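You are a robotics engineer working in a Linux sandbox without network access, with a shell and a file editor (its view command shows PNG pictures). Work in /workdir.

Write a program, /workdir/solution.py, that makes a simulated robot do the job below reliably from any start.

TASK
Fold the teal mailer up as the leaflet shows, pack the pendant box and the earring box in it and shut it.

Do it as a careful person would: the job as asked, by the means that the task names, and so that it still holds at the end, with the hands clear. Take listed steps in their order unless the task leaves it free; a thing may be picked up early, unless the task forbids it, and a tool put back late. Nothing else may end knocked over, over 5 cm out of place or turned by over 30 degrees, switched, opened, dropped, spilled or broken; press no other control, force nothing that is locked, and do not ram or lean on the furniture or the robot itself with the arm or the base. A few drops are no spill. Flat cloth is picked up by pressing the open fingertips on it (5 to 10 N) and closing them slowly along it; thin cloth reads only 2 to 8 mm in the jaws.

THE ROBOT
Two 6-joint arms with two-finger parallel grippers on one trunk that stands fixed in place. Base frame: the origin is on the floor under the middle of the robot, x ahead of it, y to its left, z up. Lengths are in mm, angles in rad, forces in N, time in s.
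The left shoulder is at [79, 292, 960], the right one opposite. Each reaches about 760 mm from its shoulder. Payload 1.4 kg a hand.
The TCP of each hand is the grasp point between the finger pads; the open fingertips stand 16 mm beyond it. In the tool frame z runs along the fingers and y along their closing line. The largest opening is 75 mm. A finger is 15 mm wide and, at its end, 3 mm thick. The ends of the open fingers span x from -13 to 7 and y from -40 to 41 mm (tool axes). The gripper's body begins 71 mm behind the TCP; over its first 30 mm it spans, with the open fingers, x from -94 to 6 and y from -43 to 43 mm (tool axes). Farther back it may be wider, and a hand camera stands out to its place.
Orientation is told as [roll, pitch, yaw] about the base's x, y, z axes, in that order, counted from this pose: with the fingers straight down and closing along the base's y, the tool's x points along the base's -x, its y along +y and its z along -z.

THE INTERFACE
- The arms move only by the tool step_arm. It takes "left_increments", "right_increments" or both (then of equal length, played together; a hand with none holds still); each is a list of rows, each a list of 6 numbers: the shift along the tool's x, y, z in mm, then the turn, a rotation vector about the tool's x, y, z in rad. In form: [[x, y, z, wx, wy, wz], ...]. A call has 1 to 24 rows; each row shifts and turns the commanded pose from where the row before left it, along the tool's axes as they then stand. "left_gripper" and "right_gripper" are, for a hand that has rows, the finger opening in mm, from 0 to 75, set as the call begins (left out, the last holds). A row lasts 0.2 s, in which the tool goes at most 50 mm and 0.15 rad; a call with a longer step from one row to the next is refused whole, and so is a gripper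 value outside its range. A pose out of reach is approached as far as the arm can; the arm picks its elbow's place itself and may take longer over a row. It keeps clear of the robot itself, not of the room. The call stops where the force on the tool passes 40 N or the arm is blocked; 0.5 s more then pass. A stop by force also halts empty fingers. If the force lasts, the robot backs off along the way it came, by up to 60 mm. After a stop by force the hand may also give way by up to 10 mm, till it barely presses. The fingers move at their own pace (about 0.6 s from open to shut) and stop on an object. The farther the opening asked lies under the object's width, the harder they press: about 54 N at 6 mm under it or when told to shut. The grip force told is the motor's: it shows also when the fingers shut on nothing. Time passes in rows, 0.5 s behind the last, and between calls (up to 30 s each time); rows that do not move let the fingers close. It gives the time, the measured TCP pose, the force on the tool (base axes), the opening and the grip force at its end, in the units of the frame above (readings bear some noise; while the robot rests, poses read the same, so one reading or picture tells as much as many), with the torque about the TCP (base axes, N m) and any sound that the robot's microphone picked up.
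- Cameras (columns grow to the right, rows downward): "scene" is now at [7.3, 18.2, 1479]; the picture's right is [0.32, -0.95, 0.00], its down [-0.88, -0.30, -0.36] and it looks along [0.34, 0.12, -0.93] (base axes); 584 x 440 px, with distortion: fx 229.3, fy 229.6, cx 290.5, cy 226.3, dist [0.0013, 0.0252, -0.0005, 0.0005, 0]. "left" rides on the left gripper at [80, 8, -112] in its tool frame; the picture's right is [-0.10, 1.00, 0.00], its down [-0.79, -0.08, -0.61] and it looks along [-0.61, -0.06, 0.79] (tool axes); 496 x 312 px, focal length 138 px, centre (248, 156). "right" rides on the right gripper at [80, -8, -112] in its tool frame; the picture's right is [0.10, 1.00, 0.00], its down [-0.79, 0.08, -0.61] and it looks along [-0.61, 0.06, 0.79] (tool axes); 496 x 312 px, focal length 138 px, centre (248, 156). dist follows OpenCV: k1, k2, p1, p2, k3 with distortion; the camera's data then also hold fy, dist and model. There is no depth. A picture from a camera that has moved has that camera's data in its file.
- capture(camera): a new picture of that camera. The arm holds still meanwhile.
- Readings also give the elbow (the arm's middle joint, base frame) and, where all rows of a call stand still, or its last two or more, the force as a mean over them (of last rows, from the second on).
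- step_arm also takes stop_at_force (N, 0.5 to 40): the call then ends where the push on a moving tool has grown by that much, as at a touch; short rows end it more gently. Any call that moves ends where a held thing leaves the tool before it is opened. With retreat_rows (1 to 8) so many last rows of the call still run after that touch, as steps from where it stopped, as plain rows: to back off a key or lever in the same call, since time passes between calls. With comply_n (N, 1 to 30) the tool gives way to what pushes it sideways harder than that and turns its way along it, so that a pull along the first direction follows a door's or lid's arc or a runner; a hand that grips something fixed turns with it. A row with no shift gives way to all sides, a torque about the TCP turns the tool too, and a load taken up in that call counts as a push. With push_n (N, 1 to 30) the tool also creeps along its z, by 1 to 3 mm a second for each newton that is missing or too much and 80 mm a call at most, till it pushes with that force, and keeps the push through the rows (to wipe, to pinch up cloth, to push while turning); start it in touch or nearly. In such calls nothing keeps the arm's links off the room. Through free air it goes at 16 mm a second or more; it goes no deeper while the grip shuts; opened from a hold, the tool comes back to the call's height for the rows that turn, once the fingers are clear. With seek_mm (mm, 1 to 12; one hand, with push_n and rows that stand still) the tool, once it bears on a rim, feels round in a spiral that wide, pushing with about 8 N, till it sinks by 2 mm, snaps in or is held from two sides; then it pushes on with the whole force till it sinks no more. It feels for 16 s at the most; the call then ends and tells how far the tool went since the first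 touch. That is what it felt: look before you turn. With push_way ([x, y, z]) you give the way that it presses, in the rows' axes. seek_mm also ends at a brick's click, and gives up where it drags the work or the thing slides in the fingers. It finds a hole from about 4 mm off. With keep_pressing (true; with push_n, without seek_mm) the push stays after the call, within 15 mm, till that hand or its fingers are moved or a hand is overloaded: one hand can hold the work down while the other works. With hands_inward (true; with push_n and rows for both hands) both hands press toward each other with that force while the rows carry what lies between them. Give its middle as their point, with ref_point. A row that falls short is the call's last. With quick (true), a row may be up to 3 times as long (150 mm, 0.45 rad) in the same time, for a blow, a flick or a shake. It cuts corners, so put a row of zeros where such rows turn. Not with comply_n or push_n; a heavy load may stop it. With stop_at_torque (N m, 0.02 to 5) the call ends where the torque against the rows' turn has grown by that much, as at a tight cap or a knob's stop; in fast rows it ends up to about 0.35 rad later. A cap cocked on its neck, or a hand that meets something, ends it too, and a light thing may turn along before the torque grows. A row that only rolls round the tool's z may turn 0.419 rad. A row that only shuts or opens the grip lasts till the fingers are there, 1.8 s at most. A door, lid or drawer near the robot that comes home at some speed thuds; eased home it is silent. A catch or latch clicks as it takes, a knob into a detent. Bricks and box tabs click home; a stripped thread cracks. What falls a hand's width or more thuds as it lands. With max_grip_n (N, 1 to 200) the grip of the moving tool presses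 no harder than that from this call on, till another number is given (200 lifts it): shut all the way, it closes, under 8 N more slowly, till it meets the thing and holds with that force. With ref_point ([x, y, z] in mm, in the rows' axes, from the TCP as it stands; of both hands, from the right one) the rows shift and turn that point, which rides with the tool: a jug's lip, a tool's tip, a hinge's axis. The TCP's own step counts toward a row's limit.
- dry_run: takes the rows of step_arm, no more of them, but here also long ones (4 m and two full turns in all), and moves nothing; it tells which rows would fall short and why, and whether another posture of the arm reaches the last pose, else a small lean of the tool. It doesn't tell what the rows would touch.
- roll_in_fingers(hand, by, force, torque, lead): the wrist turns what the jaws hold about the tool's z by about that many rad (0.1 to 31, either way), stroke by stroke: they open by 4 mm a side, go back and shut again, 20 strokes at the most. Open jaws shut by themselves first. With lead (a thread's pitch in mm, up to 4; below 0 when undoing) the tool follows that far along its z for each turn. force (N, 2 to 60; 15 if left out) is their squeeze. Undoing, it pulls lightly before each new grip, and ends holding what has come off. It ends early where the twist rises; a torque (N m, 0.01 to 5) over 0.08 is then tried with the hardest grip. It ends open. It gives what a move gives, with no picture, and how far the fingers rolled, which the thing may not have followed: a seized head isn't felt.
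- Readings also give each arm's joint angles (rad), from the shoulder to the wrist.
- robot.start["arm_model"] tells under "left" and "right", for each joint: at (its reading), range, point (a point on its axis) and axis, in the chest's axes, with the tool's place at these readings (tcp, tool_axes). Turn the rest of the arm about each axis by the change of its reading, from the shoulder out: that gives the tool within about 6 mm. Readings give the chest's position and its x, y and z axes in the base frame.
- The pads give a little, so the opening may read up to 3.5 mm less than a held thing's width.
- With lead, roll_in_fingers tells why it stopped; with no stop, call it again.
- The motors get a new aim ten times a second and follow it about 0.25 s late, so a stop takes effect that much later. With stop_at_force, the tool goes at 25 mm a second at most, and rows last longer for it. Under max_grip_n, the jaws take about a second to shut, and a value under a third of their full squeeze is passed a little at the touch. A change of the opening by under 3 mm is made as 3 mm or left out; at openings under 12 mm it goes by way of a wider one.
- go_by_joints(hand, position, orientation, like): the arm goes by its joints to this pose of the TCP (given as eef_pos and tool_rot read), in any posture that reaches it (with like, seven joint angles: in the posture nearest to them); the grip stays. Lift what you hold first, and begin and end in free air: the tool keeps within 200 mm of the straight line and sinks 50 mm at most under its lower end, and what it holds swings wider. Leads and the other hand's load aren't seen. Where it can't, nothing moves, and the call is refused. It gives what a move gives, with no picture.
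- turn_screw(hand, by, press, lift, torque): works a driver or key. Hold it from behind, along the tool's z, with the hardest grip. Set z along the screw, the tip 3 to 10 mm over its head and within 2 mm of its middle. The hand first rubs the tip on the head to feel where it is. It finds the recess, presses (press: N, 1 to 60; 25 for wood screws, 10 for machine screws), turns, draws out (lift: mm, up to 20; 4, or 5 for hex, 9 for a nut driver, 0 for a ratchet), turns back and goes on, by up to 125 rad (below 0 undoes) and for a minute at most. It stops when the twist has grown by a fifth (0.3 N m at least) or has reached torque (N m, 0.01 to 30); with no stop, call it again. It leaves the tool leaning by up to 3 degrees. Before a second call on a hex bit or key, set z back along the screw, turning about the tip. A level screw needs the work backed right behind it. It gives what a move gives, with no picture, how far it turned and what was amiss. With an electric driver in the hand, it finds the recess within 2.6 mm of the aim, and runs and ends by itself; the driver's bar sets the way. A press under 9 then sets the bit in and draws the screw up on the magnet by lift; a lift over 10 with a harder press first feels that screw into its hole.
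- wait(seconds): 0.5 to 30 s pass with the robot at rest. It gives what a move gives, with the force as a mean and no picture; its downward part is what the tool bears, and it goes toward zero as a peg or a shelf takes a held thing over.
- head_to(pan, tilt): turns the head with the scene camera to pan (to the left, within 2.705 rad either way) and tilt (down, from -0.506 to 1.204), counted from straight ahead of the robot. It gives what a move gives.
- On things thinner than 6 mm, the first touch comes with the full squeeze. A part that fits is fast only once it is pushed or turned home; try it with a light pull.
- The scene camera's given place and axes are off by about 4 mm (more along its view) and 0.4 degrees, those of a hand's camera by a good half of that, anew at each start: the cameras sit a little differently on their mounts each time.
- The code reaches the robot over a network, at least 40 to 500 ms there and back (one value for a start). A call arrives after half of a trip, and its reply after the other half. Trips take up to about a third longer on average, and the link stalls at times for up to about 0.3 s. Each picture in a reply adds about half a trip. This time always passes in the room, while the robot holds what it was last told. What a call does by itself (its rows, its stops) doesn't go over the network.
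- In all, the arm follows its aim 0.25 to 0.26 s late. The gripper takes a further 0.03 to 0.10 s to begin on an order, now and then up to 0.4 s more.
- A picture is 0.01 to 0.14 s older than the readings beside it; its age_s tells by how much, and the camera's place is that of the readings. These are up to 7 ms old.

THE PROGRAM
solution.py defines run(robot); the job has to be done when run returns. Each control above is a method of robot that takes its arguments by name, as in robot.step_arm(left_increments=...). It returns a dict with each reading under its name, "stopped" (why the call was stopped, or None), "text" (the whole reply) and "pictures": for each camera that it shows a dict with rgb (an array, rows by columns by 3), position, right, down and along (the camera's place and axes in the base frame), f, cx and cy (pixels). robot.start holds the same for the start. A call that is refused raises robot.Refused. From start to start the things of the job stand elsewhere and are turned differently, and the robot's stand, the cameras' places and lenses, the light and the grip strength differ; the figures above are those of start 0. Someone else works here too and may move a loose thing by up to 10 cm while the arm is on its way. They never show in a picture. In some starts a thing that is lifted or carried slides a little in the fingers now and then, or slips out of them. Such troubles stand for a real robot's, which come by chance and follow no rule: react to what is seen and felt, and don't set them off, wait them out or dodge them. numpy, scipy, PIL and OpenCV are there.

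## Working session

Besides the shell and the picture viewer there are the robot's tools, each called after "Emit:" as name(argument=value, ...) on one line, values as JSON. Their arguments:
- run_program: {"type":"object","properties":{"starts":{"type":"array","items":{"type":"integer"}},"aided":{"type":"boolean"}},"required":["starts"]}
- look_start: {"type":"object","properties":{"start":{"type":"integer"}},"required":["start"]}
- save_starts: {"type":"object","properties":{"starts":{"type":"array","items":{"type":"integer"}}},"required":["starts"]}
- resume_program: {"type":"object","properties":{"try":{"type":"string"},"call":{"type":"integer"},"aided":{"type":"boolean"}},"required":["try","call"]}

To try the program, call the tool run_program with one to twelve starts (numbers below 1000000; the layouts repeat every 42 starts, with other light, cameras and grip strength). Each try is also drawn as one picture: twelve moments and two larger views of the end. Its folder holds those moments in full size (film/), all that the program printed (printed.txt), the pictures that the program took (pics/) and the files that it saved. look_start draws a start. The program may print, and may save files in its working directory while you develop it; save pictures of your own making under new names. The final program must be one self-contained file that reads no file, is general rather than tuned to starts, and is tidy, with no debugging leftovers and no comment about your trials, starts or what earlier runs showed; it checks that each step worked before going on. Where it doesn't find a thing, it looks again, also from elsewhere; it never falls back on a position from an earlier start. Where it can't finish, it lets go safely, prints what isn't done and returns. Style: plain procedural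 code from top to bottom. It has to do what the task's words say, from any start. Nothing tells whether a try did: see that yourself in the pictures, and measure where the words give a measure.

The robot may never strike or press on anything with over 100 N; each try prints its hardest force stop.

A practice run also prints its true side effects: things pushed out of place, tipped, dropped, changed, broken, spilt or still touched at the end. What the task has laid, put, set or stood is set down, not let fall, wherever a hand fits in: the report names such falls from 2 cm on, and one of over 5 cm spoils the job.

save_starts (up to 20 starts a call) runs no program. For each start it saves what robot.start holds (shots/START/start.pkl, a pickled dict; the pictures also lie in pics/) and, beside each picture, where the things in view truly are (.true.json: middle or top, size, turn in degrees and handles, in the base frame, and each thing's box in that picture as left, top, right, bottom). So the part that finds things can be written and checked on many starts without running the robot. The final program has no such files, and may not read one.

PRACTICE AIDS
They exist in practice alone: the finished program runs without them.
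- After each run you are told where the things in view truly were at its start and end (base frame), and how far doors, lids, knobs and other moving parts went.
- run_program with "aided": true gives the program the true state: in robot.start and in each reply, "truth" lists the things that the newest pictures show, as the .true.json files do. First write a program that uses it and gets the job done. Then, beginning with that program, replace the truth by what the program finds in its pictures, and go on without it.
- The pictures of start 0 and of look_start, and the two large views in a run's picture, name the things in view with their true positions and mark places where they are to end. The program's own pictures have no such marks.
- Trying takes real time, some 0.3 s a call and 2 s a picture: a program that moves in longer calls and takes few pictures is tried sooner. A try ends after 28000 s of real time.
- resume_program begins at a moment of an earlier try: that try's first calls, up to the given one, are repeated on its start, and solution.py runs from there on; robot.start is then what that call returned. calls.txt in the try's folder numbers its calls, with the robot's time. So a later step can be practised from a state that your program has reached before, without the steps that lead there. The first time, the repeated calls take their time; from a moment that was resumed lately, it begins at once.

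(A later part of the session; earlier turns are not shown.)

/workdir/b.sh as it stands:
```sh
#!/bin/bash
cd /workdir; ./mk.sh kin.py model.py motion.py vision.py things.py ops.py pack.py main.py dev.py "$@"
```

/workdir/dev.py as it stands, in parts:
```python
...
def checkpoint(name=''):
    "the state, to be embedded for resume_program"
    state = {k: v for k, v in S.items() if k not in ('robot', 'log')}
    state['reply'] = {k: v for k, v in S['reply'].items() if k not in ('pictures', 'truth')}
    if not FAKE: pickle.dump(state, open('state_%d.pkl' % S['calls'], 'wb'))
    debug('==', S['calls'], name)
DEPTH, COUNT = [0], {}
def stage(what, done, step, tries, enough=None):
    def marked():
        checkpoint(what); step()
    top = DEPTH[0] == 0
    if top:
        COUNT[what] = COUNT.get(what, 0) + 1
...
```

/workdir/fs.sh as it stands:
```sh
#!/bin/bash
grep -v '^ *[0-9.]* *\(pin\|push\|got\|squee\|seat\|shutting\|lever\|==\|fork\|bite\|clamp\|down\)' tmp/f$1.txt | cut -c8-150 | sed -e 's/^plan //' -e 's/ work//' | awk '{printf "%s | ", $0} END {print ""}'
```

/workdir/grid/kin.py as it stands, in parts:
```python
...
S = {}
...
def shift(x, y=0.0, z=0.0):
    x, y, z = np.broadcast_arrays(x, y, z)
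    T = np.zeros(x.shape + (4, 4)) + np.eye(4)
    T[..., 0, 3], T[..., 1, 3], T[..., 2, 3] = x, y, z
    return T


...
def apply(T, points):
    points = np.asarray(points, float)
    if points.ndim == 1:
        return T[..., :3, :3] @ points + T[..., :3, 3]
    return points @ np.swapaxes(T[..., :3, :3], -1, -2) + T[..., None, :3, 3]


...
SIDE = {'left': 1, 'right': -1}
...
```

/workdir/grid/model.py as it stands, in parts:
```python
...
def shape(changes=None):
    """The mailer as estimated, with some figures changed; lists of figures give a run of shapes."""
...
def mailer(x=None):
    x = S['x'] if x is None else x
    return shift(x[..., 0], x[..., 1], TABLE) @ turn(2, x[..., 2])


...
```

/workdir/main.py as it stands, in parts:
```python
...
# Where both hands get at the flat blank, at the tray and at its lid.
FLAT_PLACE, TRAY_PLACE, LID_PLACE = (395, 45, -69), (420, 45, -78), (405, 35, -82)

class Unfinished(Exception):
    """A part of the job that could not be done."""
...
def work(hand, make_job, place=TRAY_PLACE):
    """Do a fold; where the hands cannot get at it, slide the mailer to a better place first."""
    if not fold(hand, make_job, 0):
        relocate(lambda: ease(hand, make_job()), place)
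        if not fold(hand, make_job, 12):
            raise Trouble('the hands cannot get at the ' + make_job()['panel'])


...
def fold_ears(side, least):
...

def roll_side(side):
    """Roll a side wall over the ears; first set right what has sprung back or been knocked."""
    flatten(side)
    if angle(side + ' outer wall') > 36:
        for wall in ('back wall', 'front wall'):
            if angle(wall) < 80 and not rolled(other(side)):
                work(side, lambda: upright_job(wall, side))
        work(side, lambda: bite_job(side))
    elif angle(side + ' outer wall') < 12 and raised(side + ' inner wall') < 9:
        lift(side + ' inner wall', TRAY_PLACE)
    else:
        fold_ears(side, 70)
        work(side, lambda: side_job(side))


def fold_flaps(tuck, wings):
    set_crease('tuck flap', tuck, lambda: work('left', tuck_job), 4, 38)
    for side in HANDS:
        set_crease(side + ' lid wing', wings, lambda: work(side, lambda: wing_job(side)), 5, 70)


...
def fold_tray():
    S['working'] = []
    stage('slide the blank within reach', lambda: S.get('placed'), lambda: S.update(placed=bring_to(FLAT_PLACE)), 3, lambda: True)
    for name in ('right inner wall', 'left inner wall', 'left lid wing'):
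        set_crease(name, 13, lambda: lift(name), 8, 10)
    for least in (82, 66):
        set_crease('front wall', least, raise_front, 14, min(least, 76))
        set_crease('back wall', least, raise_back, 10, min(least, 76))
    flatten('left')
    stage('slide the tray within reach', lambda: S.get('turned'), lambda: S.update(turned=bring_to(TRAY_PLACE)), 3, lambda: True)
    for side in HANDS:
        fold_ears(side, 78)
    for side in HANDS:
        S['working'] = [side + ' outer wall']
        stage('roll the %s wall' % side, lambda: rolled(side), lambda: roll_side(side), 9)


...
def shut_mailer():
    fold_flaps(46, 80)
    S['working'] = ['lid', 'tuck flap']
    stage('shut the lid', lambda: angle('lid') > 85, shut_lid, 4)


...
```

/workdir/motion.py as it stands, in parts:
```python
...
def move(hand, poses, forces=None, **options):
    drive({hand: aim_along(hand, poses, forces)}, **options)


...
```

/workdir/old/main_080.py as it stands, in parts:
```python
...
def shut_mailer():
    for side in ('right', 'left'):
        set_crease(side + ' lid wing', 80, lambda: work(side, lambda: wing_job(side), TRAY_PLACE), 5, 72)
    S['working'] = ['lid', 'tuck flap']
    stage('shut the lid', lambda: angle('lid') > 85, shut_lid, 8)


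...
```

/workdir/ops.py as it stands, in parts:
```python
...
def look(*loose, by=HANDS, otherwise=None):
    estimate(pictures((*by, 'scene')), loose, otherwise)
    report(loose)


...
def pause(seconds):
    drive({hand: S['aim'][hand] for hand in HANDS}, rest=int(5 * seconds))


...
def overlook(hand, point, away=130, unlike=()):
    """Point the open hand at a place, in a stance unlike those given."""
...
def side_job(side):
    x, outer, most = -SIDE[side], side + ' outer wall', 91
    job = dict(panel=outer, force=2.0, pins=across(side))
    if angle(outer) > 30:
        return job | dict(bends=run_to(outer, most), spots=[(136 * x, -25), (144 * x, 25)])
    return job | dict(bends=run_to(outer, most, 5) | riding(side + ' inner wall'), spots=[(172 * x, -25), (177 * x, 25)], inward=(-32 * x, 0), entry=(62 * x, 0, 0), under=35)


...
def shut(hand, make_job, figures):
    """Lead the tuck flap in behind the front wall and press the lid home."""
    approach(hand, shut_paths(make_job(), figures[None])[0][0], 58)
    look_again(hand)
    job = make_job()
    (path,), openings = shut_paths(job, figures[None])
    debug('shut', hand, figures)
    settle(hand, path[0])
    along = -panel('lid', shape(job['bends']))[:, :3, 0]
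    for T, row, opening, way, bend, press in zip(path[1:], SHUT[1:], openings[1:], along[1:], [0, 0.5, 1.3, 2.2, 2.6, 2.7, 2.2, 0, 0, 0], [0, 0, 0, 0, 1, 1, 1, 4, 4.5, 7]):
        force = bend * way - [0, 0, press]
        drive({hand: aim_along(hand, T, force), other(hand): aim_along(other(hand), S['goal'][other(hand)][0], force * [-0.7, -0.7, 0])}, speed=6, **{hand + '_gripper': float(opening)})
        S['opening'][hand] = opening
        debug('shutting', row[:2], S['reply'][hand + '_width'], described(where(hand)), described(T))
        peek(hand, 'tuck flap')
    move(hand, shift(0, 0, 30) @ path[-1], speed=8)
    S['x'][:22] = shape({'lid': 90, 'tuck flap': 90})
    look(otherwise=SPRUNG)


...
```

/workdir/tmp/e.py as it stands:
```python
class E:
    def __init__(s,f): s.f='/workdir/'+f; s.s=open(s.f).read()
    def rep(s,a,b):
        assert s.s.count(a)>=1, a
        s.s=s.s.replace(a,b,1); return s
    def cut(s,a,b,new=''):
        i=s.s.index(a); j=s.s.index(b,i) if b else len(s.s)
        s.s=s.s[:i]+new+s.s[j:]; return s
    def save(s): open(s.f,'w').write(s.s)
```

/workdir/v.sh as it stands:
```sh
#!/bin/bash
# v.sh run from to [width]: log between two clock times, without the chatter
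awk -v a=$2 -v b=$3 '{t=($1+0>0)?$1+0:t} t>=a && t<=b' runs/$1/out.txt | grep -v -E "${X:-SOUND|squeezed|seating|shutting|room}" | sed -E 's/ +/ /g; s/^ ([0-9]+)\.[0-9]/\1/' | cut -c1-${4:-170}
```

Emit:
resume_program(try="079_start2", call=509, aided=true)

```text
start 2: the program ran to its end; ended at 1080 s after 111 calls; force stops 0; side effects: none; picture: runs/082_start2/film.png
truly, at the start (base frame, mm): teal mailer middle [351.0, 150.0, 741.0], turned -73.0 degrees; pendant box middle [373.0, -235.0, 762.0], turned -94.0 degrees; teal mailer inside top [355.0, 151.0, 743.0], turned -73.0 degrees; earring box middle [462.0, -246.0, 761.0], turned -94.0 degrees; teal mailer front wall middle [272.0, 126.0, 741.0], turned to 0.0 degrees (shut 90.0, open 0.0); teal mailer right front ear middle [305.0, 18.0, 741.0], turned to -0.0 degrees (shut 90.0, open 0.0); teal mailer right outer wall middle [387.0, 30.0, 741.0], turned to -0.0 degrees (shut 90.0, open 0.0); teal mailer back wall middle [431.0, 173.0, 741.0], turned to -0.0 degrees (shut 90.0, open 0.0); teal mailer right wall top middle [397.0, -4.0, 741.0], turned to -0.0 degrees (shut 90.0, open 0.0); teal mailer left front ear middle [241.0, 234.0, 741.0], turned to -0.0 degrees (shut 90.0, open 0.0); teal mailer right inner wall middle [407.0, -36.0, 741.0], turned to -0.0 degrees (shut 90.0, open 0.0); teal mailer right back ear middle [462.0, 65.0, 741.0], turned to 0.0 degrees (shut 90.0, open 0.0); order board middle [417.0, -240.0, 746.0], turned -97.0 degrees; teal mailer left outer wall middle [315.0, 269.0, 741.0], turned to -0.0 degrees (shut 90.0, open 0.0); teal mailer left back ear middle [397.0, 281.0, 741.0], turned to 0.0 degrees (shut 90.0, open 0.0); teal mailer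 left wall top middle [305.0, 303.0, 741.0], turned to -0.0 degrees (shut 90.0, open 0.0)
truly, at the end (base frame, mm): teal mailer left wall top middle [416.0, 153.0, 805.0], turned to 86.4 degrees (shut 90.0, open 0.0); teal mailer left front ear middle [342.0, 145.0, 770.0], turned to -63.9 degrees (shut 90.0, open 0.0); order board middle [417.0, -240.0, 746.0], turned -97.0 degrees; teal mailer left outer wall middle [415.0, 156.0, 773.0], turned to 89.5 degrees (shut 90.0, open 0.0); teal mailer left lid wing middle [418.0, 142.0, 784.0], turned to 95.4 degrees (shut 90.0, open 0.0); teal mailer lid middle [437.0, 65.0, 807.0], turned to 86.3 degrees (shut 90.0, open 0.0); teal mailer tuck flap middle [388.0, 53.0, 781.0], turned to 92.7 degrees (shut 90.0, open 0.0); teal mailer front wall middle [385.0, 53.0, 773.0], turned to 86.9 degrees (shut 90.0, open 0.0); teal mailer right wall top middle [457.0, -23.0, 805.0], turned to 78.6 degrees (shut 90.0, open 0.0)
truly, parts that move: teal mailer front wall turns from 90 (shut) to 0 (open) degrees: 0 at the start, 0 to 90.6 on the way, 86.9 at the end; teal mailer right front ear turns from 90 (shut) to 0 (open) degrees: -0 at the start, -0 to 89.5 on the way, 89.5 at the end; teal mailer right outer wall turns from 90 (shut) to 0 (open) degrees: -0 at the start, -0 to 89.7 on the way, 89.6 at the end; teal mailer back wall turns from 90 (shut) to 0 (open) degrees: -0 at the start, -0 to 91.2 on the way, 91.2 at the end; teal mailer right wall top turns from 90 (shut) to 0 (open) degrees: -0 at the start, -0 to 78.8 on the way, 78.6 at the end; teal mailer left front ear turns from 90 (shut) to 0 (open) degrees: -0 at the start, -67.1 to -0 on the way, -63.9 at the end; teal mailer right inner wall turns from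 90 (shut) to 0 (open) degrees: -0 at the start, -0 to 100.6 on the way, 100.6 at the end; teal mailer right back ear turns from 90 (shut) to 0 (open) degrees: 0 at the start, 0 to 89.5 on the way, 89.5 at the end
```

```bash
cd /workdir; ./v.sh 082_start2 0 9999 150 | sed -E 's/ WRONG.*//'
```

```text
resumed at 509 887.0 ['stopped', 'text', 'clock', 'left_eef_pos']
887 == 509 fold the tuck flap
887 plan left tuck flap work 5 pin 14
897 look 111/147
905 clamp right (52 -53 38|y-179 l20>-13) [0.4, -1.6, 2.5] 2.7 35.2
915 look 49/73 at 437,67,742,-77 t1
915 fork left [-0.7 60.4 60.6 29.1 52.9] (-53 59 193|y-180 l60>180) (-53 44 183|y150 l71>-157)
931 got (-52 54 161|y121 l88>-152) (-53 62 159|y123 l88>-151) [-3.6, 0.4, 3.0] 2.7 14.9
 peek l -10 tf 98 at 442,66,742,-78 t0
937 look 137/217 l -1 tf 52 off [-0.5 -0.5 0.9]
937 == 535 fold the left lid wing
937 plan left left lid wing work 10, same pin
947 look 78/108 off [ 1.2 -3.1 0.8]
947 push left (-116 67 103|y97 l76>173) (-102 22 105|y113 l63>-151) (-48 45 111|y145 l70>-146)
957 got (-115 66 101|y98 l77>173)(-102 19 100|y112 l62>-152)(-48 46 105|y145 l68>-146) [-3.5, 0.2, 2.2]
 peek l -4 llw 172 at 441,64,742,-79 t0
963 look 212/320 llw 96
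963 == 551 fold the right lid wing
963 plan right right lid wing work 8 pin 14
982 look 137/201 l -1
989 clamp left (-50 -53 35|y-0 l13>-161) [-0.1, 0.2, 1.5] 2.4 35.6
997 look 109/119 at 442,66,742,-77 t0
997 push right (117 64 97|y114 l87>-8) (101 20 99|y78 l91>-32) (49 43 106|y89 l78>-33)
1006.9 got (118 65 96|y113 l87>-8)(101 18 99|y78 l90>-31)(52 48 108|y87 l78>-35) [-1.7, -1.7, -0.8]
 peek l -6 rlw 158 at 441,70,742,-73 t0
1012.2 look 211/308 rlw 88 at 443,67,742,-77 t0
1012.2 == 577 shut the lid
1012.2 plan right tuck flap work 10 pin 5
1029.0 look 57/88 l -0 off [ 3.8 -0.6 0.2]
1032.3 prop left (-1 57 36|y74 l55>167)
1039.3 look 62/76
1039.3 shut right [-0.6 22.5 11.6 2.5 34.8 -1.3]
 peek tf 55
 peek bw 91 l 10 tf 70
 peek l 14 tf 88
 peek tf 110
 peek l 26 tf 124 at 438,66,741,-77 t0
 peek l 41 tf 132
 peek l 51
 peek l 64 tf 111
 peek l 76 tf 100
 peek l 91 tf 88
1065.5 look 122/137 l 86 tf 93 at 436,65,741,-77 t0
The mailer is folded, packed and shut.
1065.5 == 613 take the hands clear
1079.3 look 17/40 fw 87 bw 91 l 86 tf 93 lfe -64 lbe 89 low 90 lwt 86 liw 93 llw 95 rfe 90 rbe 90 row 90 rwt 79 riw 101 rlw 88 at 436,65,741,-77 t0 of
1079.3 END real 357 cpu 41
```

```bash
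cd /workdir; X=zzz ./v.sh 082_start2 1039 1066 150 | grep -E "shutting|SOUND"; python3 - <<'EOF'
from PIL import Image
im=Image.open('/workdir/runs/082_start2/film.png'); im.crop((0,400,1280,1000)).save('/workdir/tmp/a.png')
EOF
```

```text
1042.1 shutting [ 0 55] 54.0 (4 44 205|y3 l30>-42) (3 46 204|y3 l30>-42)
1044.6 shutting [14 66] 56.7 (5 12 189|y4 l37>-52) (3 11 186|y5 l37>-52)
1047.0 shutting [21 85] 53.7 (4 8 164|y1 l29>-38) (3 1 157|y2 l27>-35)
1049.5 shutting [ 24 103] 46.8 (3 10 139|y-2 l23>-4) (3 1 134|y-2 l23>2)
1052.2 shutting [ 36 116] 38.1 (2 -5 123|y2 l26>-43) (3 -8 120|y2 l25>-42)
1054.8 shutting [ 50 122] 33.0 (3 -14 108|y3 l37>-65) (3 -17 104|y4 l36>-64)
1056.5 shutting [ 65 116] 33.6 (2 -20 95|y3 l44>-73) (3 -26 86|y4 l42>-72)
1059.7 shutting [ 74 106] 41.7 (3 -29 85|y1 l23>-60) (3 -35 80|y2 l22>-57)
1061.6 shutting [82 98] 46.5 (3 -35 76|y0 l14>-37) (3 -39 74|y1 l14>-32)
1063.4 shutting [91 90] 49.5 (5 -37 65|y-0 l11>4) (3 -39 67|y-0 l12>9)
```

View /workdir/tmp/a.png

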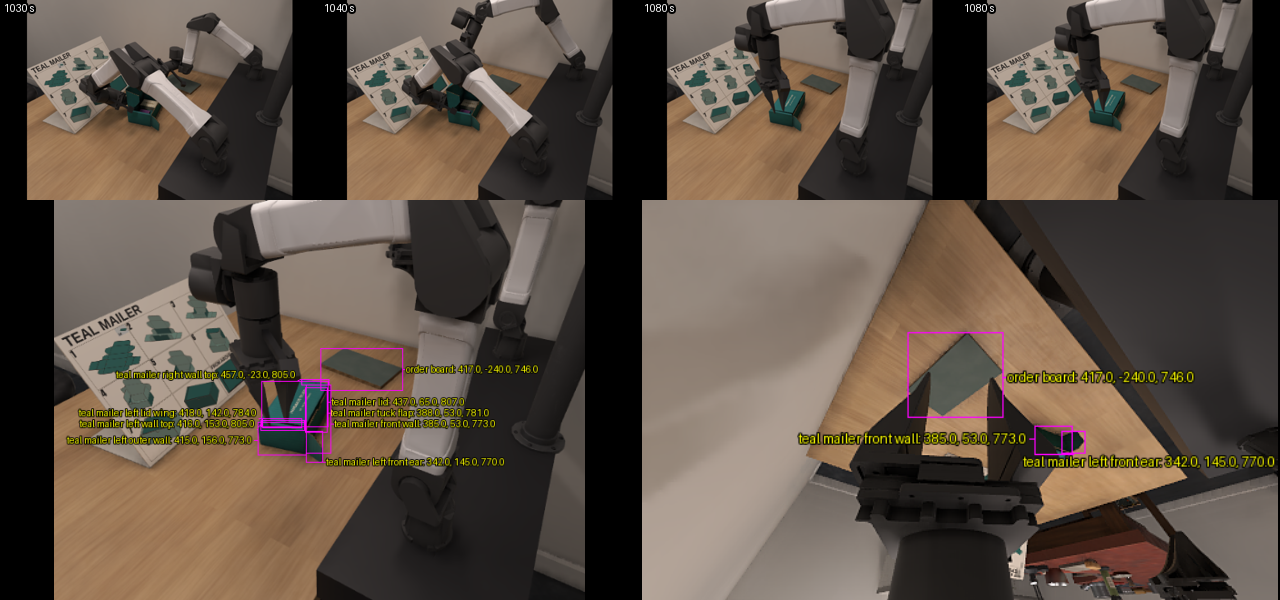

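```bash
cd /workdir; grep -n -E "== .* (fold the left front ear|roll the left wall|roll the right wall)" runs/079_start2/out.txt | head; awk '/== .* fold the left front ear/{p=1} /== .* roll the right wall/{p=0} p' runs/079_start2/out.txt | grep -E "lfe|==" | sed -E 's/ +/ /g' | cut -c1-170; cat vision.py | sed -n 150,337p
```

```text
81: 461.3 == 250 fold the left front ear
105: 570.3 == 306 roll the left wall
113: 616.5 == 332 roll the left wall
139: 700.3 == 388 roll the right wall
149: 746.5 == 413 roll the right wall
 461.3 == 250 fold the left front ear
 471.6 look 103/141 lfe -44 WRONG bw 72(68) l -7(-0) lfe -5(-44) rfe 40(-35)
 peek lfe -36
 488.6 look 188/250 WRONG l -6(-0) lfe 123(-36) rfe -18(-35)
 488.6 == 266 fold the right back ear
 513.4 look 142/176 WRONG l -5(-0) lfe 42(-36) rfe -20(-35)
 527.2 look 172/197 rbe -12 WRONG lfe 43(-36) rbe -17(-12)
 540.7 look 237/293 rbe 88 WRONG lfe 44(-36) rfe -17(-35)
 540.7 == 291 fold the right front ear
 551.3 look 110/146 rfe -33 WRONG lfe 44(-36) rfe -17(-33)
 570.3 look 180/245 rfe 90 WRONG lfe 43(-36)
 570.3 == 306 roll the left wall
 588.1 look 179/268 WRONG lfe 43(-36)
 peek fw 77 lfe -40 lbe 91 low 91 liw 16
 616.5 look 165/263 fw 80 lfe -36 lbe 85 low 46 WRONG lfe 3(-36)
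 616.5 == 332 roll the left wall
 630.8 look 108/132 WRONG lfe 3(-36)
 665.2 look 58/106 WRONG lfe -20(-36)
 peek lfe -44 low 90 lwt 18 liw 37
 peek fw 77 bw 84 lfe -43 lbe 89 lwt 93 liw 69
 700.3 look 196/288 WRONG lfe 90(-42)
        frames = panels(tried)
        rows = []
        for view in views:
            cameras = camera_of(view, tried)
            place, pixel, out, weight, inner = (a[0] for a in rim_in_view(view, cameras[0], frames[:1], everything))
            seen = weight > 0
            F = frames[:, RIM_PANEL[seen]]
            points = (F[..., :3, :3] @ place[seen, :, None])[..., 0] + F[..., :3, 3]
            pixels = project(view, cameras, points)
            J = ((pixels[1:] - pixels[0]) * out[seen]).sum(-1).T / 0.02
            spread = np.sqrt(((J @ doubt) * J).sum(1) + 1.5)
            reach = int(np.clip(2.5 * spread.max(initial=0), 4, 26))
            steps = np.arange(-reach, reach + 0.1, 0.5)
            marks = edge_marks(view, pixel[seen], out[seen], inner[seen], reach)
            best = (marks * np.exp(-0.2 * (steps / spread[:, None]) ** 2)).argmax(1)
            near = np.maximum(marks - 0.75 * marks[np.arange(len(best)), best, None], 0) * (np.abs(steps - steps[best, None]) < 1.6)
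            found = np.clip((marks[np.arange(len(best)), best] - 0.15) / 0.25, 0, 1)
            noise = 0.5 + 0.6 * view['f'] / np.linalg.norm(points[0] - cameras[0, :3, 3], axis=1)
            rows.append(np.c_[J, near @ steps / (near.sum(1) + 1e-9), weight[seen], found, noise, RIM_PANEL[seen]])
        rows = np.vstack(rows)
        J, (miss, weight, found, noise, owner) = rows[:, :SIZE], rows[:, SIZE:].T
        left = miss * 0
        for _ in range(5):
            agree = found / (1 + (left / (1.2 * noise * trust ** -0.25)) ** 2) ** 2
            weighted = J.T * (trust * weight * agree / (2.5 * noise) ** 2)
            doubt = np.linalg.inv(tight + weighted @ J)
            step = doubt @ (weighted @ miss - tight @ (x - start))
            left = miss - J @ step
        x = x + step
    owner = owner.astype(int)
    return x, doubt, np.bincount(owner, weight, len(NAMES)), np.bincount(owner, weight * found * (np.abs(left) < 1.6 * noise), len(NAMES))


# The estimate's doubt at the start, what is added to it from look to look, and the outline of an open finger.
ARM_DOUBT = [1, 1.5, 1.5, 4, 2, 3, 12, 10, 6, 1.6, 1.6, 3, 0.25, 0.25, 0.25, *[0] * 6]
DOUBT = np.array([15, 15, 4, *[0.3] * 19, *ARM_DOUBT, *ARM_DOUBT, 3, 3, 5, 0.4, 0.4, 0.4])
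ARM_WANDER = [*[0.03] * 6, *[0.1] * 3, *[0] * 6, 0.15, 0.25, 0.3, 0.45, 0.35, 0.35]
WANDER = np.array([2.5, 2.5, 1.0, *[1.5] * 16, 0.1, 0.2, 0.2, *ARM_WANDER, *ARM_WANDER, *[0] * 6])
PLAY = [ARM[hand] + k for hand in HANDS for k in range(15, 21)]
FINGER_LINES = np.array([[(-36.5, 38.1, -26), (-9.8, 37.5, 9.7)], [(6, 40.5, 11.1), (6, 44.8, -12.9)], [(6, 44.8, -12.9), (6, 58.9, -46.3)]])


def pictures(names=('left', 'right', 'scene')):
    return [prepare(name, S['robot'].capture(camera=name)['pictures'][name]) for name in names]


def seat_camera(view):
    """Take a hand camera's true seat from the outline of the open fingers."""
    part = ARM[view['name']] + np.arange(9, 15)
    lines = np.vstack([FINGER_LINES, FINGER_LINES[:, ::-1] * [1, -1, 1]])
    points = np.concatenate(np.linspace(lines[:, 0], lines[:, 1], 8)[1:-1])
    ahead = points + np.tile(unit(lines[:, 1] - lines[:, 0]), (6, 1))

    def seen(seat, points):
        return project(view, view['seat'] @ twist(np.r_[seat[:3], np.radians(seat[3:])]), points)

    seat = np.zeros(6)
    for reach in (6, 4, 3):
        pixel = seen(seat, points)
        out = unit((seen(seat, ahead) - pixel)[:, ::-1] * [1, -1])
        steps = np.arange(-reach - 1, reach + 1.1, 0.25)
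        light = sample(view['colour'], pixel[:, None] + steps[:, None] * out[:, None]).mean(-1)
        rise, steps = light[:, 8:] - light[:, :-8], steps[4:-4]
        near = np.maximum(rise - 0.6 * rise.max(1, keepdims=True), 0) * (np.abs(steps - steps[rise.argmax(1), None]) < 1.6)
        edge = pixel + (near @ steps / (near.sum(1) + 1e-9))[:, None] * out
        weight = np.clip((rise.max(1) - 15) / 25, 0, 1)
        found = least_squares(lambda s: np.r_[((seen(s, points) - edge) * out).sum(1) * weight / 0.6, s / DOUBT[part]], seat, loss='soft_l1')
        seat = found.x
    return part, seat, np.linalg.inv(found.jac.T @ found.jac)


def family(name):
    """A panel and all that hang on it."""
    return [name] + [n for child in NAMES if BLANK[child][0] == name for n in family(child)]


def settled(name, x):
    """The angle of a crease that is known for good: those of a latched side with its ears, and the flaps of the shut lid."""
    if name.split()[0] in S['latched'] and 'wing' not in name:
        return 81 if 'top' in name else 99 if 'inner' in name else 90
    return 90 if BLANK[name][0] == 'lid' and x[SLOT['lid']] > 82 else None


def varied(x, names, figures):
    shapes = np.tile(x[:22], (len(figures), 1))
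    shapes[:, [SLOT[name] for name in names]] = figures
    return shapes


def locate(views, x, reach):
    """The mailer's place, within reach (mm, mm, degrees) of x, at which its panels cover the most teal."""
    def judge(figures):
        F = panels(x)[FACE_PANEL[::3]]
        points = apply(mailer(figures) @ inv(mailer(x)), (F[:, :3, :3] @ FACE_PLACE[::3, :, None])[..., 0] + F[:, :3, 3])
        return sum(sample(cover, project(view, camera_of(view, x), points)).mean(1) for view, cover in zip(views, covers))

    covers = [cv2.GaussianBlur((view['teal'] - 0.6) * view['open'] * (2 if view['name'] == 'scene' else 1), (0, 0), 2) for view in views]
    return np.r_[search(x[:3] - reach, x[:3] + reach, judge, int(500 + np.prod(reach) / 1000), 9)[0], x[3:]]


def merit(views, result):
    """How well a fit accounts for the edges and for the teal in these views."""
    x, _, seen, matched = result
    total = (matched - 0.4 * seen).sum()
    for view in views:
        camera, pixels = camera_of(view, x), view['grid'].reshape(-1, 2)
        far = first_hit(panels(x)[None], camera[:3, 3], rays(view, camera, pixels)[None])[1][0]
        scale = view['f'] / far[np.isfinite(far)]
        total += 0.15 * (sample(view['cover'], pixels[np.isfinite(far)]) * np.minimum(1.2 * scale, 1) / scale ** 2).sum()
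    return total


def card_marks(view):
    """For each pixel: how much it speaks for card there, or against it. Teal that may be a picture in the leaflet counts for nothing."""
    marks = (view['teal'] - 0.55) * view['open']
    if 'leaflet' in S['things']:
        (frame, half), camera = S['things']['leaflet'], camera_of(view)
        eye, way = apply(inv(frame), camera[:3, 3]) - [0, 0, half[2]], rays(view, camera, view['grid']) @ frame[:3, :3]
        printed = (np.abs(eye - way * eye[2] / (way[..., 2:] + 1e-9))[..., :2] < half[:2]).all(2) & (way[..., 2] < 0)
        marks = np.minimum(marks, 1 - cv2.resize(printed.astype(np.float32), marks.shape[::-1]))
    return marks


def limits(name):
    return (-70, 160) if 'ear' in name or 'wing' in name else (-45, 125) if name in ('lid', 'tuck flap') else (-4, 125)


def scan(views, x, names, steady=0.02):
    """The angles of these creases at which the card best matches the pictures, and how much that gains."""
    moving = [INDEX[n] for n in set(sum(map(family, names), []))]
    chosen, faces = np.flatnonzero(np.isin(RIM_PANEL, moving)), np.isin(FACE_PANEL, moving)
    thinned = len(chosen) // 70 + 1
    before = x[[SLOT[name] for name in names]]
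    grid = np.meshgrid(*[np.arange(*limits(name), 4 + 3 * (len(names) - 1)) for name in names])
    figures = np.vstack([before, np.reshape(grid, (len(names), -1)).T])
    frames = panels(varied(x, names, figures))
    marks = -steady * np.abs(figures - before).sum(1) - np.maximum(TABLE - 4 - card_points(frames)[..., 2].min(1), 0)
    F = frames[:, FACE_PANEL[faces]]
    points = (F[..., :3, :3] @ FACE_PLACE[faces, :, None])[..., 0] + F[..., :3, 3]
    rest = frames[:1].copy()
    rest[:, moving, :3, 3] = 1e6
    for view in views:
        camera = camera_of(view, x)
        _, pixel, out, weight, inner = rim_in_view(view, camera, frames, chosen[::thinned])
        marks += thinned * (weight * (np.minimum(edge_marks(view, pixel, out, inner, 1.5).max(-1), 0.55) - 0.25)).sum(1)
        way, teal = points - camera[:3, 3], sample(view['cover'], project(view, camera, points))
        before_card = np.isfinite(first_hit(rest, camera[:3, 3], unit(way).reshape(1, -1, 3))[1]).reshape(teal.shape)
        size = np.abs((unit(way) * F[..., :3, 2]).sum(-1)) * np.minimum(1.2 * view['f'] / np.linalg.norm(way, axis=-1), 1)
        marks += (size * np.minimum(teal, ~before_card)).sum(1)
    return np.r_[varied(x, names, figures[marks.argmax(), None])[0], x[22:]], marks.max() - marks[0]


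def estimate(views, loose=(), otherwise=None):
    """Bring the estimate up to date. The loose creases have been worked on and may stand anywhere;
    otherwise tells where creases would stand if the last step has failed."""
    def widened(names, by):
        return P + np.diag(np.isin(np.arange(SIZE), [SLOT[name] for name in names]) * by ** 2)

    def better(start, P, by=0):
        result = fit(views, np.r_[start[:22], x[22:]], P)
        return result if merit(views, result) > merit(views, best) + by else best

    for view in views:
        view['cover'] = card_marks(view)
    x, P = S['x'].copy(), S['P'].copy()
    x[PLAY] = P[PLAY] = P[:, PLAY] = 0
    P += np.diag(WANDER ** 2)
    P = widened([*loose, *(otherwise or ())], 8)
    best = fit(views, x, P)
    for reach in ([50, 50, 20], [130, 130, 50]):
        if best[3].sum() < (0.6 if reach[0] < 100 else 0.45) * best[2].sum() + 5:
            P = widened(['x', 'y', 'yaw', 'tilt'], 5)
            best = better(x, P)
            best = better(locate(views, x, np.array(reach)), P)
    if otherwise:
        failed = np.r_[varied(best[0], list(otherwise), [list(otherwise.values())])[0], x[22:]]
        best = better(scan(views, failed, [name for name in otherwise if 'top' not in name])[0], P)
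    for name in NAMES[1:]:
        if 'top' not in name and not settled(name, best[0]):
            names = [name, name.replace('outer', 'inner')][:1 + ('outer' in name and name in loose)]
            found, gain = scan(views, best[0], names)
            doubt = 0 if name in loose else 3
            if np.abs(found - best[0]).max() > 6 and gain > 0.5 + doubt / 2:
                wide = widened(names, 8)
                result = better(found, wide, doubt)
                best, P = result, P if result is best else wide
    S['x'], S['P'], S['seen'], S['matched'] = best
    S['x'][3:19] = [settled(name, S['x']) or angle(name) for name in NAMES[1:]]
```

```bash
cd /workdir; cat pack.py; cat things.py
```

```text
from ops import *


# ---------------------------------------------------------------- packing the boxes

CORNERS = np.array([(x, y, z) for x in (-1, 1) for y in (-1, 1) for z in (-1, 1)])


def in_tray(name):
    x, y, _ = (inv(mailer()) @ S['things'][name][0])[:3, 3]
    return abs(x) < 70 and abs(y) < 42 and name not in S['carried']


def seek(name, near, reach):
    """Look for a box from above, if need be from several sides."""
    tried = []
    for hand in ('right', 'right', 'left', 'right'):
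        tried.append(overlook(hand, np.r_[near, TABLE + 20], 150 + 20 * len(tried), tried))
        views = pictures((hand, 'scene'))
        find_board(views, S['things']['board'][0][:2, 3], 120)
        if spotted(views, name, near, reach + 60 * len(tried)):
            return
    raise Trouble('the %s is not to be seen' % name)


def spotted(views, name, near, reach):
    mark = find_item(views, name, near, reach, 0.22)
    debug('   spot', name, mark, S['things'][name][0][:3, 3], item_truth(name))
    return mark > 0.22


def check_place(name, hand):
    """With a hand about to touch a box: see where it is, and make sure that it is still there."""
    before = S['things'][name][0]
    if not spotted(pictures((hand, 'scene')), name, before[:2, 3], 130):
        seek(name, before[:2, 3], 130)
        raise Trouble('the %s was hidden' % name)
    frame, half = S['things'][name]
    turns = frame @ turn(2, np.arange(0, 360, 90 if half[0] == half[1] else 180))
    frame = turns[np.argmax(turns[:, :3, 0] @ before[:3, 0])]
    S['things'][name] = frame, half
    if np.linalg.norm(apply(frame, half) - apply(before, half)) > 22:
        raise Trouble('the %s has been moved' % name)
    return frame


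def grips(name, figures):
    """Poses of the fingertips in a box's frame, as they come down and once they have shut."""
    half = ITEMS[name]
    quarter, skew, pitch, roll, along = figures.T
    quarter = 90 * np.floor(quarter) if half[0] == half[1] else 180 * np.floor(quarter / 2)
    height = 4 + 6 * np.abs(np.sin(np.radians(pitch))) + half[1] * np.abs(np.sin(np.radians(roll)))
    middle = turn(2, quarter) @ shift(along * (half[0] - 10), 0, height - half[2])
    return middle @ turn(2, skew) @ turn(0, roll) @ turn(1, pitch) @ DOWN, middle @ turn(1, pitch) @ DOWN


def reaching(T):
    return np.stack([shift(0, 0, 24) @ T @ shift(0, 0, -30), T], -3)


def plan_grip(hand, name):
    def judge(figures):
        cost = np.abs(figures[:, 1:] - [0, -30, 0, 0]) @ [0.15, 0.08, 0.7, 1.5]
        return rate(hand, reaching(S['things'][name][0] @ grips(name, figures)[0]), 75, None, cost)

    figures, mark = search([0, -22, -50, -10, -1], [3.99, 22, 50, 10, 1], judge, 1000, 6)
    return mark, hand, figures


def plan_put(hand, name, held, tray):
    """Where to set a box down that is held so: in one half of the tray, or else on the table.
    Gives the mark and the box's pose in the mailer's frame."""
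    half = ITEMS[name]
    others = [thing for key, thing in S['things'].items() if key != name]

    def frames(figures):
        x, y, quarter, yaw, pitch, roll = figures.T
        F = shift(x, y) @ turn(0, roll) @ turn(1, pitch) @ turn(2, 90 * np.floor(quarter) + yaw)
        return shift(0, 0, 2 * CARD * tray - apply(F, CORNERS * half)[..., 2].min(1)) @ F

    def judge(figures):
        F = frames(figures)
        corners, T = apply(F, CORNERS * half), mailer() @ F @ held
        placed = apply(mailer(), corners)
        free = np.min([box_distance(placed, *thing) for thing in others], (0, 2))
        if tray:
            inner = (corners[..., 0] * np.sign(figures[:, :1])).min(1)
            cost = 2 * np.maximum(np.abs(corners[..., :2]) - [70, 41], 0).max(1).sum(1) + 0.3 * np.maximum(10 - inner, 0) + 2 * np.maximum(-5 - inner, 0)
            cost += 2 * np.maximum(9 - free, 0) + 0.05 * np.abs(figures[:, 3]) + 0.15 * np.abs(figures[:, 1] - 2)
        else:
            free = np.min([free, inland(placed).min(1), card_distance(panels(shape()), placed.mean(1)).min(0) - 70], 0)
            cost = np.maximum(35 - free, 0) + 0.05 * np.abs(np.linalg.norm(T[:, :2, 3] - [60, 300 * SIDE[hand]], axis=1) - 530)
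            cost += 0.015 * np.linalg.norm(T[:, :3, 3] - where(hand)[:3, 3], axis=1)
        return rate(hand, shift(0, 0, [95 * tray, 40, 0]) @ T[:, None], 2 * half[1] + 4, None, cost + 0.25 * np.abs(figures[:, 4:]).sum(1))

    high = np.array([50, 20, 3.99, 20, 13, 13] if tray else [400, 300, 3.99, 45, 10, 10])
    figures, mark = search(-high * [1, 1, 0, 1, 1, 1], high, judge, 1500 if tray else 4000, 7)
    return mark, frames(figures[None])[0]


def pick(name, hand, figures):
    """Take a box by two opposite sides and lift it."""
    half = ITEMS[name]
    touch, held = (T[0] for T in grips(name, figures[None]))
    approach(hand, reaching(S['things'][name][0] @ touch), 75)
    T = check_place(name, hand) @ touch
    settle(hand, shift(0, 0, 12) @ T @ shift(0, 0, -16))
    move(hand, T, speed=8)
    move(hand, T, grip=0, max_grip_n=30, rest=6)
    debug('pick', name, figures, (where(hand) - T)[:3, 3], S['reply'][hand + '_force'], S['reply'][hand + '_width'], S['reply'][hand + '_grasp_force'])
    spots = [(x, y, 0) for x in np.linspace(-1, 1, 4) * (half[0] - 8) for y in np.linspace(-1, 1, 3) * (half[1] - 8)]
    S['load'][hand] = np.c_[apply(inv(held), spots), np.full(len(spots), 11)]
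    S['carried'][name], S['opening'][hand] = (hand, held), S['reply'][hand + '_width']
    del S['things'][name]
    if abs(S['opening'][hand] - 2 * half[1] - 1) < 7:
        move(hand, [shift(0, 0, 15) @ T, shift(0, 0, 30) @ T @ shift(0, 0, -25)], speed=10)


def put(name):
    """Set the carried box down in the tray, or where that cannot be done with this grip, on the table."""
    def check():
        if abs(S['reply'][hand + '_width'] - 2 * ITEMS[name][1] - 1) > 7:
            raise Trouble('the %s is not between the fingers' % name)

    hand, held = S['carried'][name]
    check()
    load = S['load'].pop(hand)
    mark, place = plan_put(hand, name, held, True)
    if mark < -6:
        mark, place = max((mark, place), plan_put(hand, name, held, False), key=lambda plan: plan[0])
    S['load'][hand] = load
    debug('put', name, mark, described(mailer() @ place @ held))
    height = 80 if abs(place[0, 3]) < 70 and abs(place[1, 3]) < 42 else 30
    approach(hand, shift(0, 0, [height, 0]) @ mailer() @ place @ held, None)
    check()
    look_again(hand)
    T = mailer() @ place @ held
    settle(hand, shift(0, 0, height) @ T)
    move(hand, [shift(0, 0, 8) @ T, T], speed=9)
    move(hand, T, [0, 0, -1.5], speed=5)
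    debug('   down', (where(hand) - T)[:3, 3], S['reply'][hand + '_force'], S['reply'][hand + '_width'])
    release(name)
    move(hand, shift(0, 0, [20, height + 15]) @ T, speed=12)
    if not spotted(pictures((hand, 'scene')), name, T[:2, 3], 70):
        seek(name, T[:2, 3], 70)


def release(name):
    hand, held = S['carried'].pop(name)
    del S['load'][hand]
    frame = where(hand) @ inv(held)
    S['things'][name] = pose(turn(2, np.degrees(np.arctan2(frame[1, 0], frame[0, 0]))), [*frame[:2, 3], TABLE + 2 * CARD + ITEMS[name][2]]), ITEMS[name]
    move(hand, S['goal'][hand][0], grip=min(S['opening'][hand] + 8, 75), max_grip_n=200, rest=2)


def plan_drag(name, quarter):
    """How the shut right hand hooks one side of a box and draws it to where it can be gripped.
    Gives the mark for that and the later grip, the path in the box's frame and where the box should end."""
    frame, half = S['things'].pop(name)
    balls, gaps, side = hand_balls(0)[:36], np.arange(3, 34, 3), turn(2, quarter)
    out, wide, _ = np.abs(half @ side[:3, :3])

    def hooks(figures):
        yaw, toward, lean, along, stroke = figures.T
        R = inv(frame) @ stance(yaw, toward, lean)
        tried = pose(R[:, None], (side @ shift(out + gaps, along[:, None], half[2] - 9))[..., :3, 3])
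        clear = (box_distance(apply(tried, balls[:, :3]), np.eye(4), half) - balls[:, 3]).min(-1) > 0
        touch = tried[np.arange(len(figures)), clear.argmax(1)]
        steps = shift([6, 6, 0, 0] - stroke[:, None] * [0, 0, 0.5, 1], 0, [26, 0, 0, 0])
        share = stroke / (1 + (along / 25) ** 2)  # a box that is drawn off its middle turns rather than follows
        after = frame @ side @ shift(-share) @ turn(2, np.degrees(share * along / 25 ** 2)) @ inv(side)
        return side @ steps @ inv(side) @ touch[:, None], after, ~clear.any(1)

    def judge(figures):
        paths, after, jammed = hooks(figures)
        way = after[:, :2, 3] - [60, -300]
        awry = np.degrees(np.arccos(np.abs(unit(way)[:, None] @ after[:, :2, :1 + (half[0] == half[1])]).max((1, 2)).clip(0, 1)))
        cost = 0.15 * np.maximum(np.linalg.norm(way, axis=1) + 1.3 * np.maximum(awry - 12, 0) - 640, 0) + 99 * jammed + 0.03 * figures[:, 4]
        for key, thing in S['things'].items():
            if key == 'board' and frame[2, 3] > thing[0][2, 3] + half[2]:
                cost += 0.3 * np.maximum(np.abs(apply(inv(thing[0]), after[:, :3, 3])[:, :2]) - BOARD[:2] + 15, 0).sum(1)
            else:
                cost += 0.3 * np.maximum(5 - box_distance(apply(after, CORNERS * half), *thing).min(1), 0)
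        return rate('right', frame @ paths, 0, None, cost + 0.2 * np.maximum(figures[:, 2] - 58, 0))

    figures, _ = search([-270, -270, 0, 8 - wide, 20], [90, 90, 72, wide - 8, 60], judge, 2500, 10)
    (path,), (after,), _ = hooks(figures[None])
    mark = rate('right', (frame @ path)[None], 0)[0]
    S['things'][name] = after, half
    mark = min(mark + 6, plan_grip('right', name)[0])
    S['things'][name] = frame, half
    return mark, name, path, after


def drag(name, path, after, hand='right'):
    approach(hand, shift(0, 0, [15, 0]) @ S['things'][name][0] @ path[:2], 0)
    above, *path = check_place(name, hand) @ path
    settle(hand, above)
    move(hand, path, speed=7)
    debug('drag', name, described(where(hand)), described(path[-1]), S['reply'][hand + '_force'])
    move(hand, shift(*(0.15 * (path[0] - path[-1])[:3, 3] + [0, 0, 30])) @ path[-1], speed=10)
    S['things'][name] = after, ITEMS[name]
    seek(name, after[:2, 3], 20)


def pack_step():
    """Bring one more box a step nearer to the tray."""
    for name in S['carried']:
        return put(name)
    left = [name for name in ITEMS if not in_tray(name)]
    (mark, hand, figures), name = max(((plan_grip(hand, name), name) for name in left for hand in HANDS), key=lambda plan: plan[0][0])
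    debug('grip', name, mark, hand, figures)
    if mark < 0:
        drawn, *way = max((plan_drag(name, quarter) for name in left for quarter in (0, 90, 180, 270)), key=lambda plan: plan[0])
        debug('drag', way[0], drawn)
        if drawn > mark + 4:
            return drag(*way)
    if mark < -35:
        raise Trouble('no hand can grip the ' + name)
    pick(name, hand, figures)
    put(name)
from vision import *


# ---------------------------------------------------------------- seeing the other things

ITEMS = {'pendant box': np.array([37.5, 26, 10]), 'earring box': np.array([24, 24, 9])}
BOARD = np.array([60, 100, 6])
LEAFLET = np.array([210, 164, 60])
SQUARE = np.vstack([np.c_[np.linspace(-0.85, 0.85, 6), -np.ones(6)] @ turn(2, -90 * k)[:2, :2] for k in range(4)])


def likeness(view, kind):
    """How much each pixel looks like this kind of thing, judged against the colour of the table's wood."""
    def bell(value, width):
        return np.exp(-(value / width) ** 2)

    tone = np.log(view['colour'] + 6) @ np.float32([[1, -0.5, 1 / 3], [0, 1, 1 / 3], [-1, -0.5, 1 / 3]])
    wood = tone[(np.abs(tone - [0.65, 0, 5]) < [0.35, 0.1, 1]).all(2) & (view['open'] > 0.9)]
    warm, green, light = np.moveaxis(tone - (np.median(wood, 0) if len(wood) > 300 else np.float32([0.5, 0.04, 4.85])), 2, 0)
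    if kind == 'table':
        return np.maximum(bell(warm, 0.2) * (light > -1), view['teal'])
    if kind == 'board':
        return bell(warm + 0.5, 0.22) * bell(green - 0.03, 0.15) * bell(light + 0.45, 0.5)
    if kind == 'leaflet':
        return np.maximum(bell(warm + 0.39, 0.2) * np.clip(light + 0.7, 0, 1), 0.4 * view['teal'])
    if kind == 'earring box':
        return np.clip(-green / 0.4, 0, 1) * np.minimum(np.exp(light + 0.5), 1)
    return bell(warm + 0.3, 0.2) * np.clip(light + 0.75, 0, 1.1)


def find_face(views, kind, half, frames, low, high, count=3000, rim=SQUARE):
    """The figures, between low and high, of the frame in which a rectangle stands out best in its colour, and by how much."""
    steps = np.array([0.03, 0.1, 0.25, 0.55])[:, None, None] * min(*half[:2], 150) * np.trunc(rim)
    points = np.concatenate([rim * half[:2] - steps, rim * half[:2] + steps]).reshape(-1, 2)
    points = np.c_[points, 0 * points[:, 0]]
    sights = [(view, camera_of(view), np.dstack([likeness(view, kind), view['open']]).astype(np.float32)) for view in views]

    def judge(figures):
        F = frames(figures)
        marks, total = 0, 0
        for view, camera, image in sights:
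            inside, outside = np.split(sample(image, project(view, camera, apply(F, points))), 2, axis=1)
            seen = inside[..., 1] * outside[..., 1]
            weight = (300 / np.linalg.norm(middle - camera[:3, 3])) ** (2 if kind in ITEMS else 0)
            marks, total = marks + weight * ((inside - outside)[..., 0] * seen).mean(1), total + weight
        return marks / total

    middle = frames(np.mean([low, high], 0)[None])[0, :3, 3]
    figures = search(low, high, judge, count, 6)[0]
    low, high = np.r_[figures[:2] - half[0], low[2:]], np.r_[figures[:2] + half[0], high[2:]]
    return search(low, high, judge, 600, 9, figures)


def lying_at(figures, height):
    return shift(figures[..., 0], figures[..., 1], TABLE + height) @ turn(2, figures[..., 2])


def find_room(views):
    """Find the table's front edge, the wall at its right end, the leaflet, and the board with the two boxes."""
    def tables(figures):
        return lying_at(figures, 0) @ shift(-600, 400)

    def sheets(figures):
        return corner @ shift(figures[..., 0], figures[..., 1]) @ turn(2, figures[..., 2]) @ turn(0, 54) @ shift(0, LEAFLET[1])

    place, table = find_face(views, 'table', [600, 400], tables, [0, -800, -125], [950, -50, -15], rim=SQUARE[:12])
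    corner = lying_at(place, 0)
    S['edge'] = np.r_[corner[:2, 1], corner[:2, 1] @ place[:2]]
    S['things']['wall'] = corner @ shift(300), np.array([300, 2000, 2000])
    place, leaflet = find_face(views, 'leaflet', LEAFLET, sheets, [-1100, 250, -40], [-200, 700, 40])
    S['things']['leaflet'] = sheets(place) @ shift(0, 0, 2 - LEAFLET[2]), LEAFLET
    marks = [table / 0.25, leaflet / 0.08, find_board(views, np.array([550, -100]), 450) / 0.12]
    marks += [find_item(views, name, S['things']['board'][0][:2, 3], 200, 0.08) / 0.08 for name in ITEMS]
    debug('room', corner[:2, 3], S['edge'], place, np.array(marks), *[(n, S['things'][n][0][:3, 3]) for n in S['things'] if n != 'wall'])
    return min(marks) > 1


def find_board(views, near, reach):
    place, mark = find_face(views, 'board', BOARD, lambda f: lying_at(f, 2 * BOARD[2]), [*(near - reach), -100], [*(near + reach), 100], 20 * reach)
    if mark > 0.12 or 'board' not in S['things']:
        S['things']['board'] = lying_at(place, BOARD[2]), BOARD
    return mark


def support(places):
    """How high above the table a thing rests at these places."""
    points = np.c_[places[:, :2], np.full(len(places), TABLE + 1)]
    return np.maximum(2 * BOARD[2] * (box_distance(points, *S['things']['board']) < 1), 2 * CARD * (card_distance(panels(shape()), points)[0] < 1))


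def find_item(views, name, near, reach, least):
    """Look for a box within reach of a place, and note where it lies if it stands out by at least so much."""
    half = ITEMS[name]

    def tops(figures):
        return lying_at(figures, support(figures) + 2 * half[2] + figures[:, 3])

    place, mark = find_face(views, name, half, tops, [*(near - reach), -100, -3], [*(near + reach), 100, 2], int(500 + reach ** 2 / 8))
    if mark > least:
        S['things'][name] = tops(place[None])[0] @ shift(0, 0, -half[2]), half
    return mark
```

```bash
cd /workdir/tmp; cat > ed1.py <<'EOF'
from e import E
o=E('ops.py')
o.rep("[0, 0.5, 1.3, 2.2, 2.6, 2.7, 2.2, 0, 0, 0]","[0, 0.4, 1.1, 1.8, 2.2, 2.3, 1.9, 0, 0, 0]")
o.rep("[0, 0, 0, 0, 1, 1, 1, 4, 4.5, 7]","[0, 0, 0, 0, 1, 1.5, 2, 4, 4.5, 8]")
o.rep("    move(hand, shift(0, 0, 30) @ path[-1], speed=8)\n    S['x'][:22] = shape({'lid': 90","    pause(2)\n    move(hand, shift(0, 0, 30) @ path[-1], speed=8)\n    S['x'][:22] = shape({'lid': 90")
o.save()
m=E('main.py')
m.rep('''    else:
        fold_ears(side, 70)
        work(side, lambda: side_job(side))
''','''    elif ears_in(side):
        work(side, lambda: side_job(side))
    else:
        fold_ears(side, 70)
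''')
m.rep('''def roll_side(side):''','''def ears_in(side):
    """Look from above whether both ears of this side stand clear of its wall."""
    ears = [side + ' back ear', side + ' front ear']
    overlook(side, apply(mailer(), [-105 * SIDE[side], 0, 30]), 125)
    look(*ears)
    return min(map(angle, ears)) >= 66


def roll_side(side):''')
m.rep("lambda: roll_side(side), 9)","lambda: roll_side(side), 10)")
m.rep("shut_lid, 4)","shut_lid, 8)")
m.save()
d=E('dev.py')
d.rep("        checkpoint(what); step()","        checkpoint(what)\n        if S['reply']['clock'] > LIMIT and 'clear' not in what: raise Unfinished('finish in time')\n        step()")
d.rep("DEPTH, COUNT = [0], {}","DEPTH, COUNT, LIMIT = [0], {}, 1500")
d.save()
EOF
python3 ed1.py; cd ..; ./b.sh; export OMP_NUM_THREADS=1 OPENBLAS_NUM_THREADS=1; (python3 fake.py 14 > tmp/f14.txt 2>&1 &) ; python3 fake.py 0 > tmp/f0.txt 2>&1; sleep 20; ./fs.sh 0 | cut -c1-2500; tail -3 tmp/f14.txt
```

```text
slide [375.1  62.6 -73.2] [348.3  82.6 -63.6] 0.0 14.4 14.2 | lever right inner wall 13.0 | lever left inner wall 13.1 | lever left lid wing 10.0 | lever front wall 12.9 | right front wall -5 pin 8 | right front wall -5 pin 11 | right front wall -4 pin 9 | right front wall -7 pin 5 | right front wall -2 pin 9 | right front wall 11 pin 7 | slide [396.5  59.7 -55.4] [372.1  71.9 -66. ] -10.3 14.7 14.7 | right front wall 11 pin 12 | left lid 12 pin 5 | left lid 4 pin 4 | left left lid wing 8, same pin | slide [400.1  62.9 -80. ] [361.6 111.7 -61.5] -7.4 14.5 12.9 | left left back ear 12 pin 9 | left left front ear 8, same pin | right right back ear 8 pin -7 | right right back ear 9 pin 11 | right right front ear 9, same pin | left left outer wall 11 pin 7 | left left inner wall -5 pin 14 | right right outer wall 10 pin 14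 | right right inner wall -9, same pin | right right inner wall -6 pin 13 | grip earring box 9.7 right [  0.8  -0.5 -30.1   0.2   0. ] | pick earring box [  0.8  -0.5 -30.1   0.2   0. ] [-0.  0. -0.] [0, 0, 0] 49 0 | put earring box 12.0 (28 4 11|y89 l31>-93) | grip pendant box 7.7 right [  1.8  -1.3 -42.1  -0.3  -0.3] | pick pendant box [  1.8  -1.3 -42.1  -0.3  -0.3] [0. 0. 0.] [0, 0, 0] 49 0 | put pendant box 7.6 (-35 -7 22|y91 l29>-83) | left tuck flap -5 pin 13 | left tuck flap -6 pin 14 | left tuck flap -4 pin 14 | left tuck flap -8 pin 14 | left tuck flap -6 pin 14 | left tuck flap -69 pin 12 | left tuck flap -24 pin 14 | left tuck flap 6 pin 14 | left tuck flap 2, same pin | left tuck flap 6 pin 14 | left left lid wing 11, same pin | right right lid wing -31 pin 11 | right right lid wing 10 pin 7 | right tuck flap 11 pin 11 | prop left (2 57 48|y79 l80>163) | shut right [-0.7 19.9 19.6 -0.1 29.8 -1.3] | ler is folded, packed and shut. | END real 296 cpu 293 | 16 cpu 297 | 
KeyError: 14
   0.0 END real 0 cpu 0
calls 0 cpu 0
```

```bash
cd /workdir; sed -i "s/(405, 35, -82)/(435, 50, -79)/; s/work('left', tuck_job)/work('left', tuck_job, LID_PLACE)/; s/lambda: work(side, lambda: wing_job(side))/lambda: work(side, lambda: wing_job(side), LID_PLACE)/" main.py; grep -n LID_PLACE main.py; ./b.sh; python3 -c "import solution"
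```

```text
7:FLAT_PLACE, TRAY_PLACE, LID_PLACE = (395, 45, -69), (420, 45, -78), (435, 50, -79)
163:    set_crease('tuck flap', tuck, lambda: work('left', tuck_job, LID_PLACE), 4, 38)
165:        set_crease(side + ' lid wing', wings, lambda: work(side, lambda: wing_job(side), LID_PLACE), 5, 70)
172:        work('left', tuck_job, LID_PLACE)
175:        work('right', shut_job, LID_PLACE)
```

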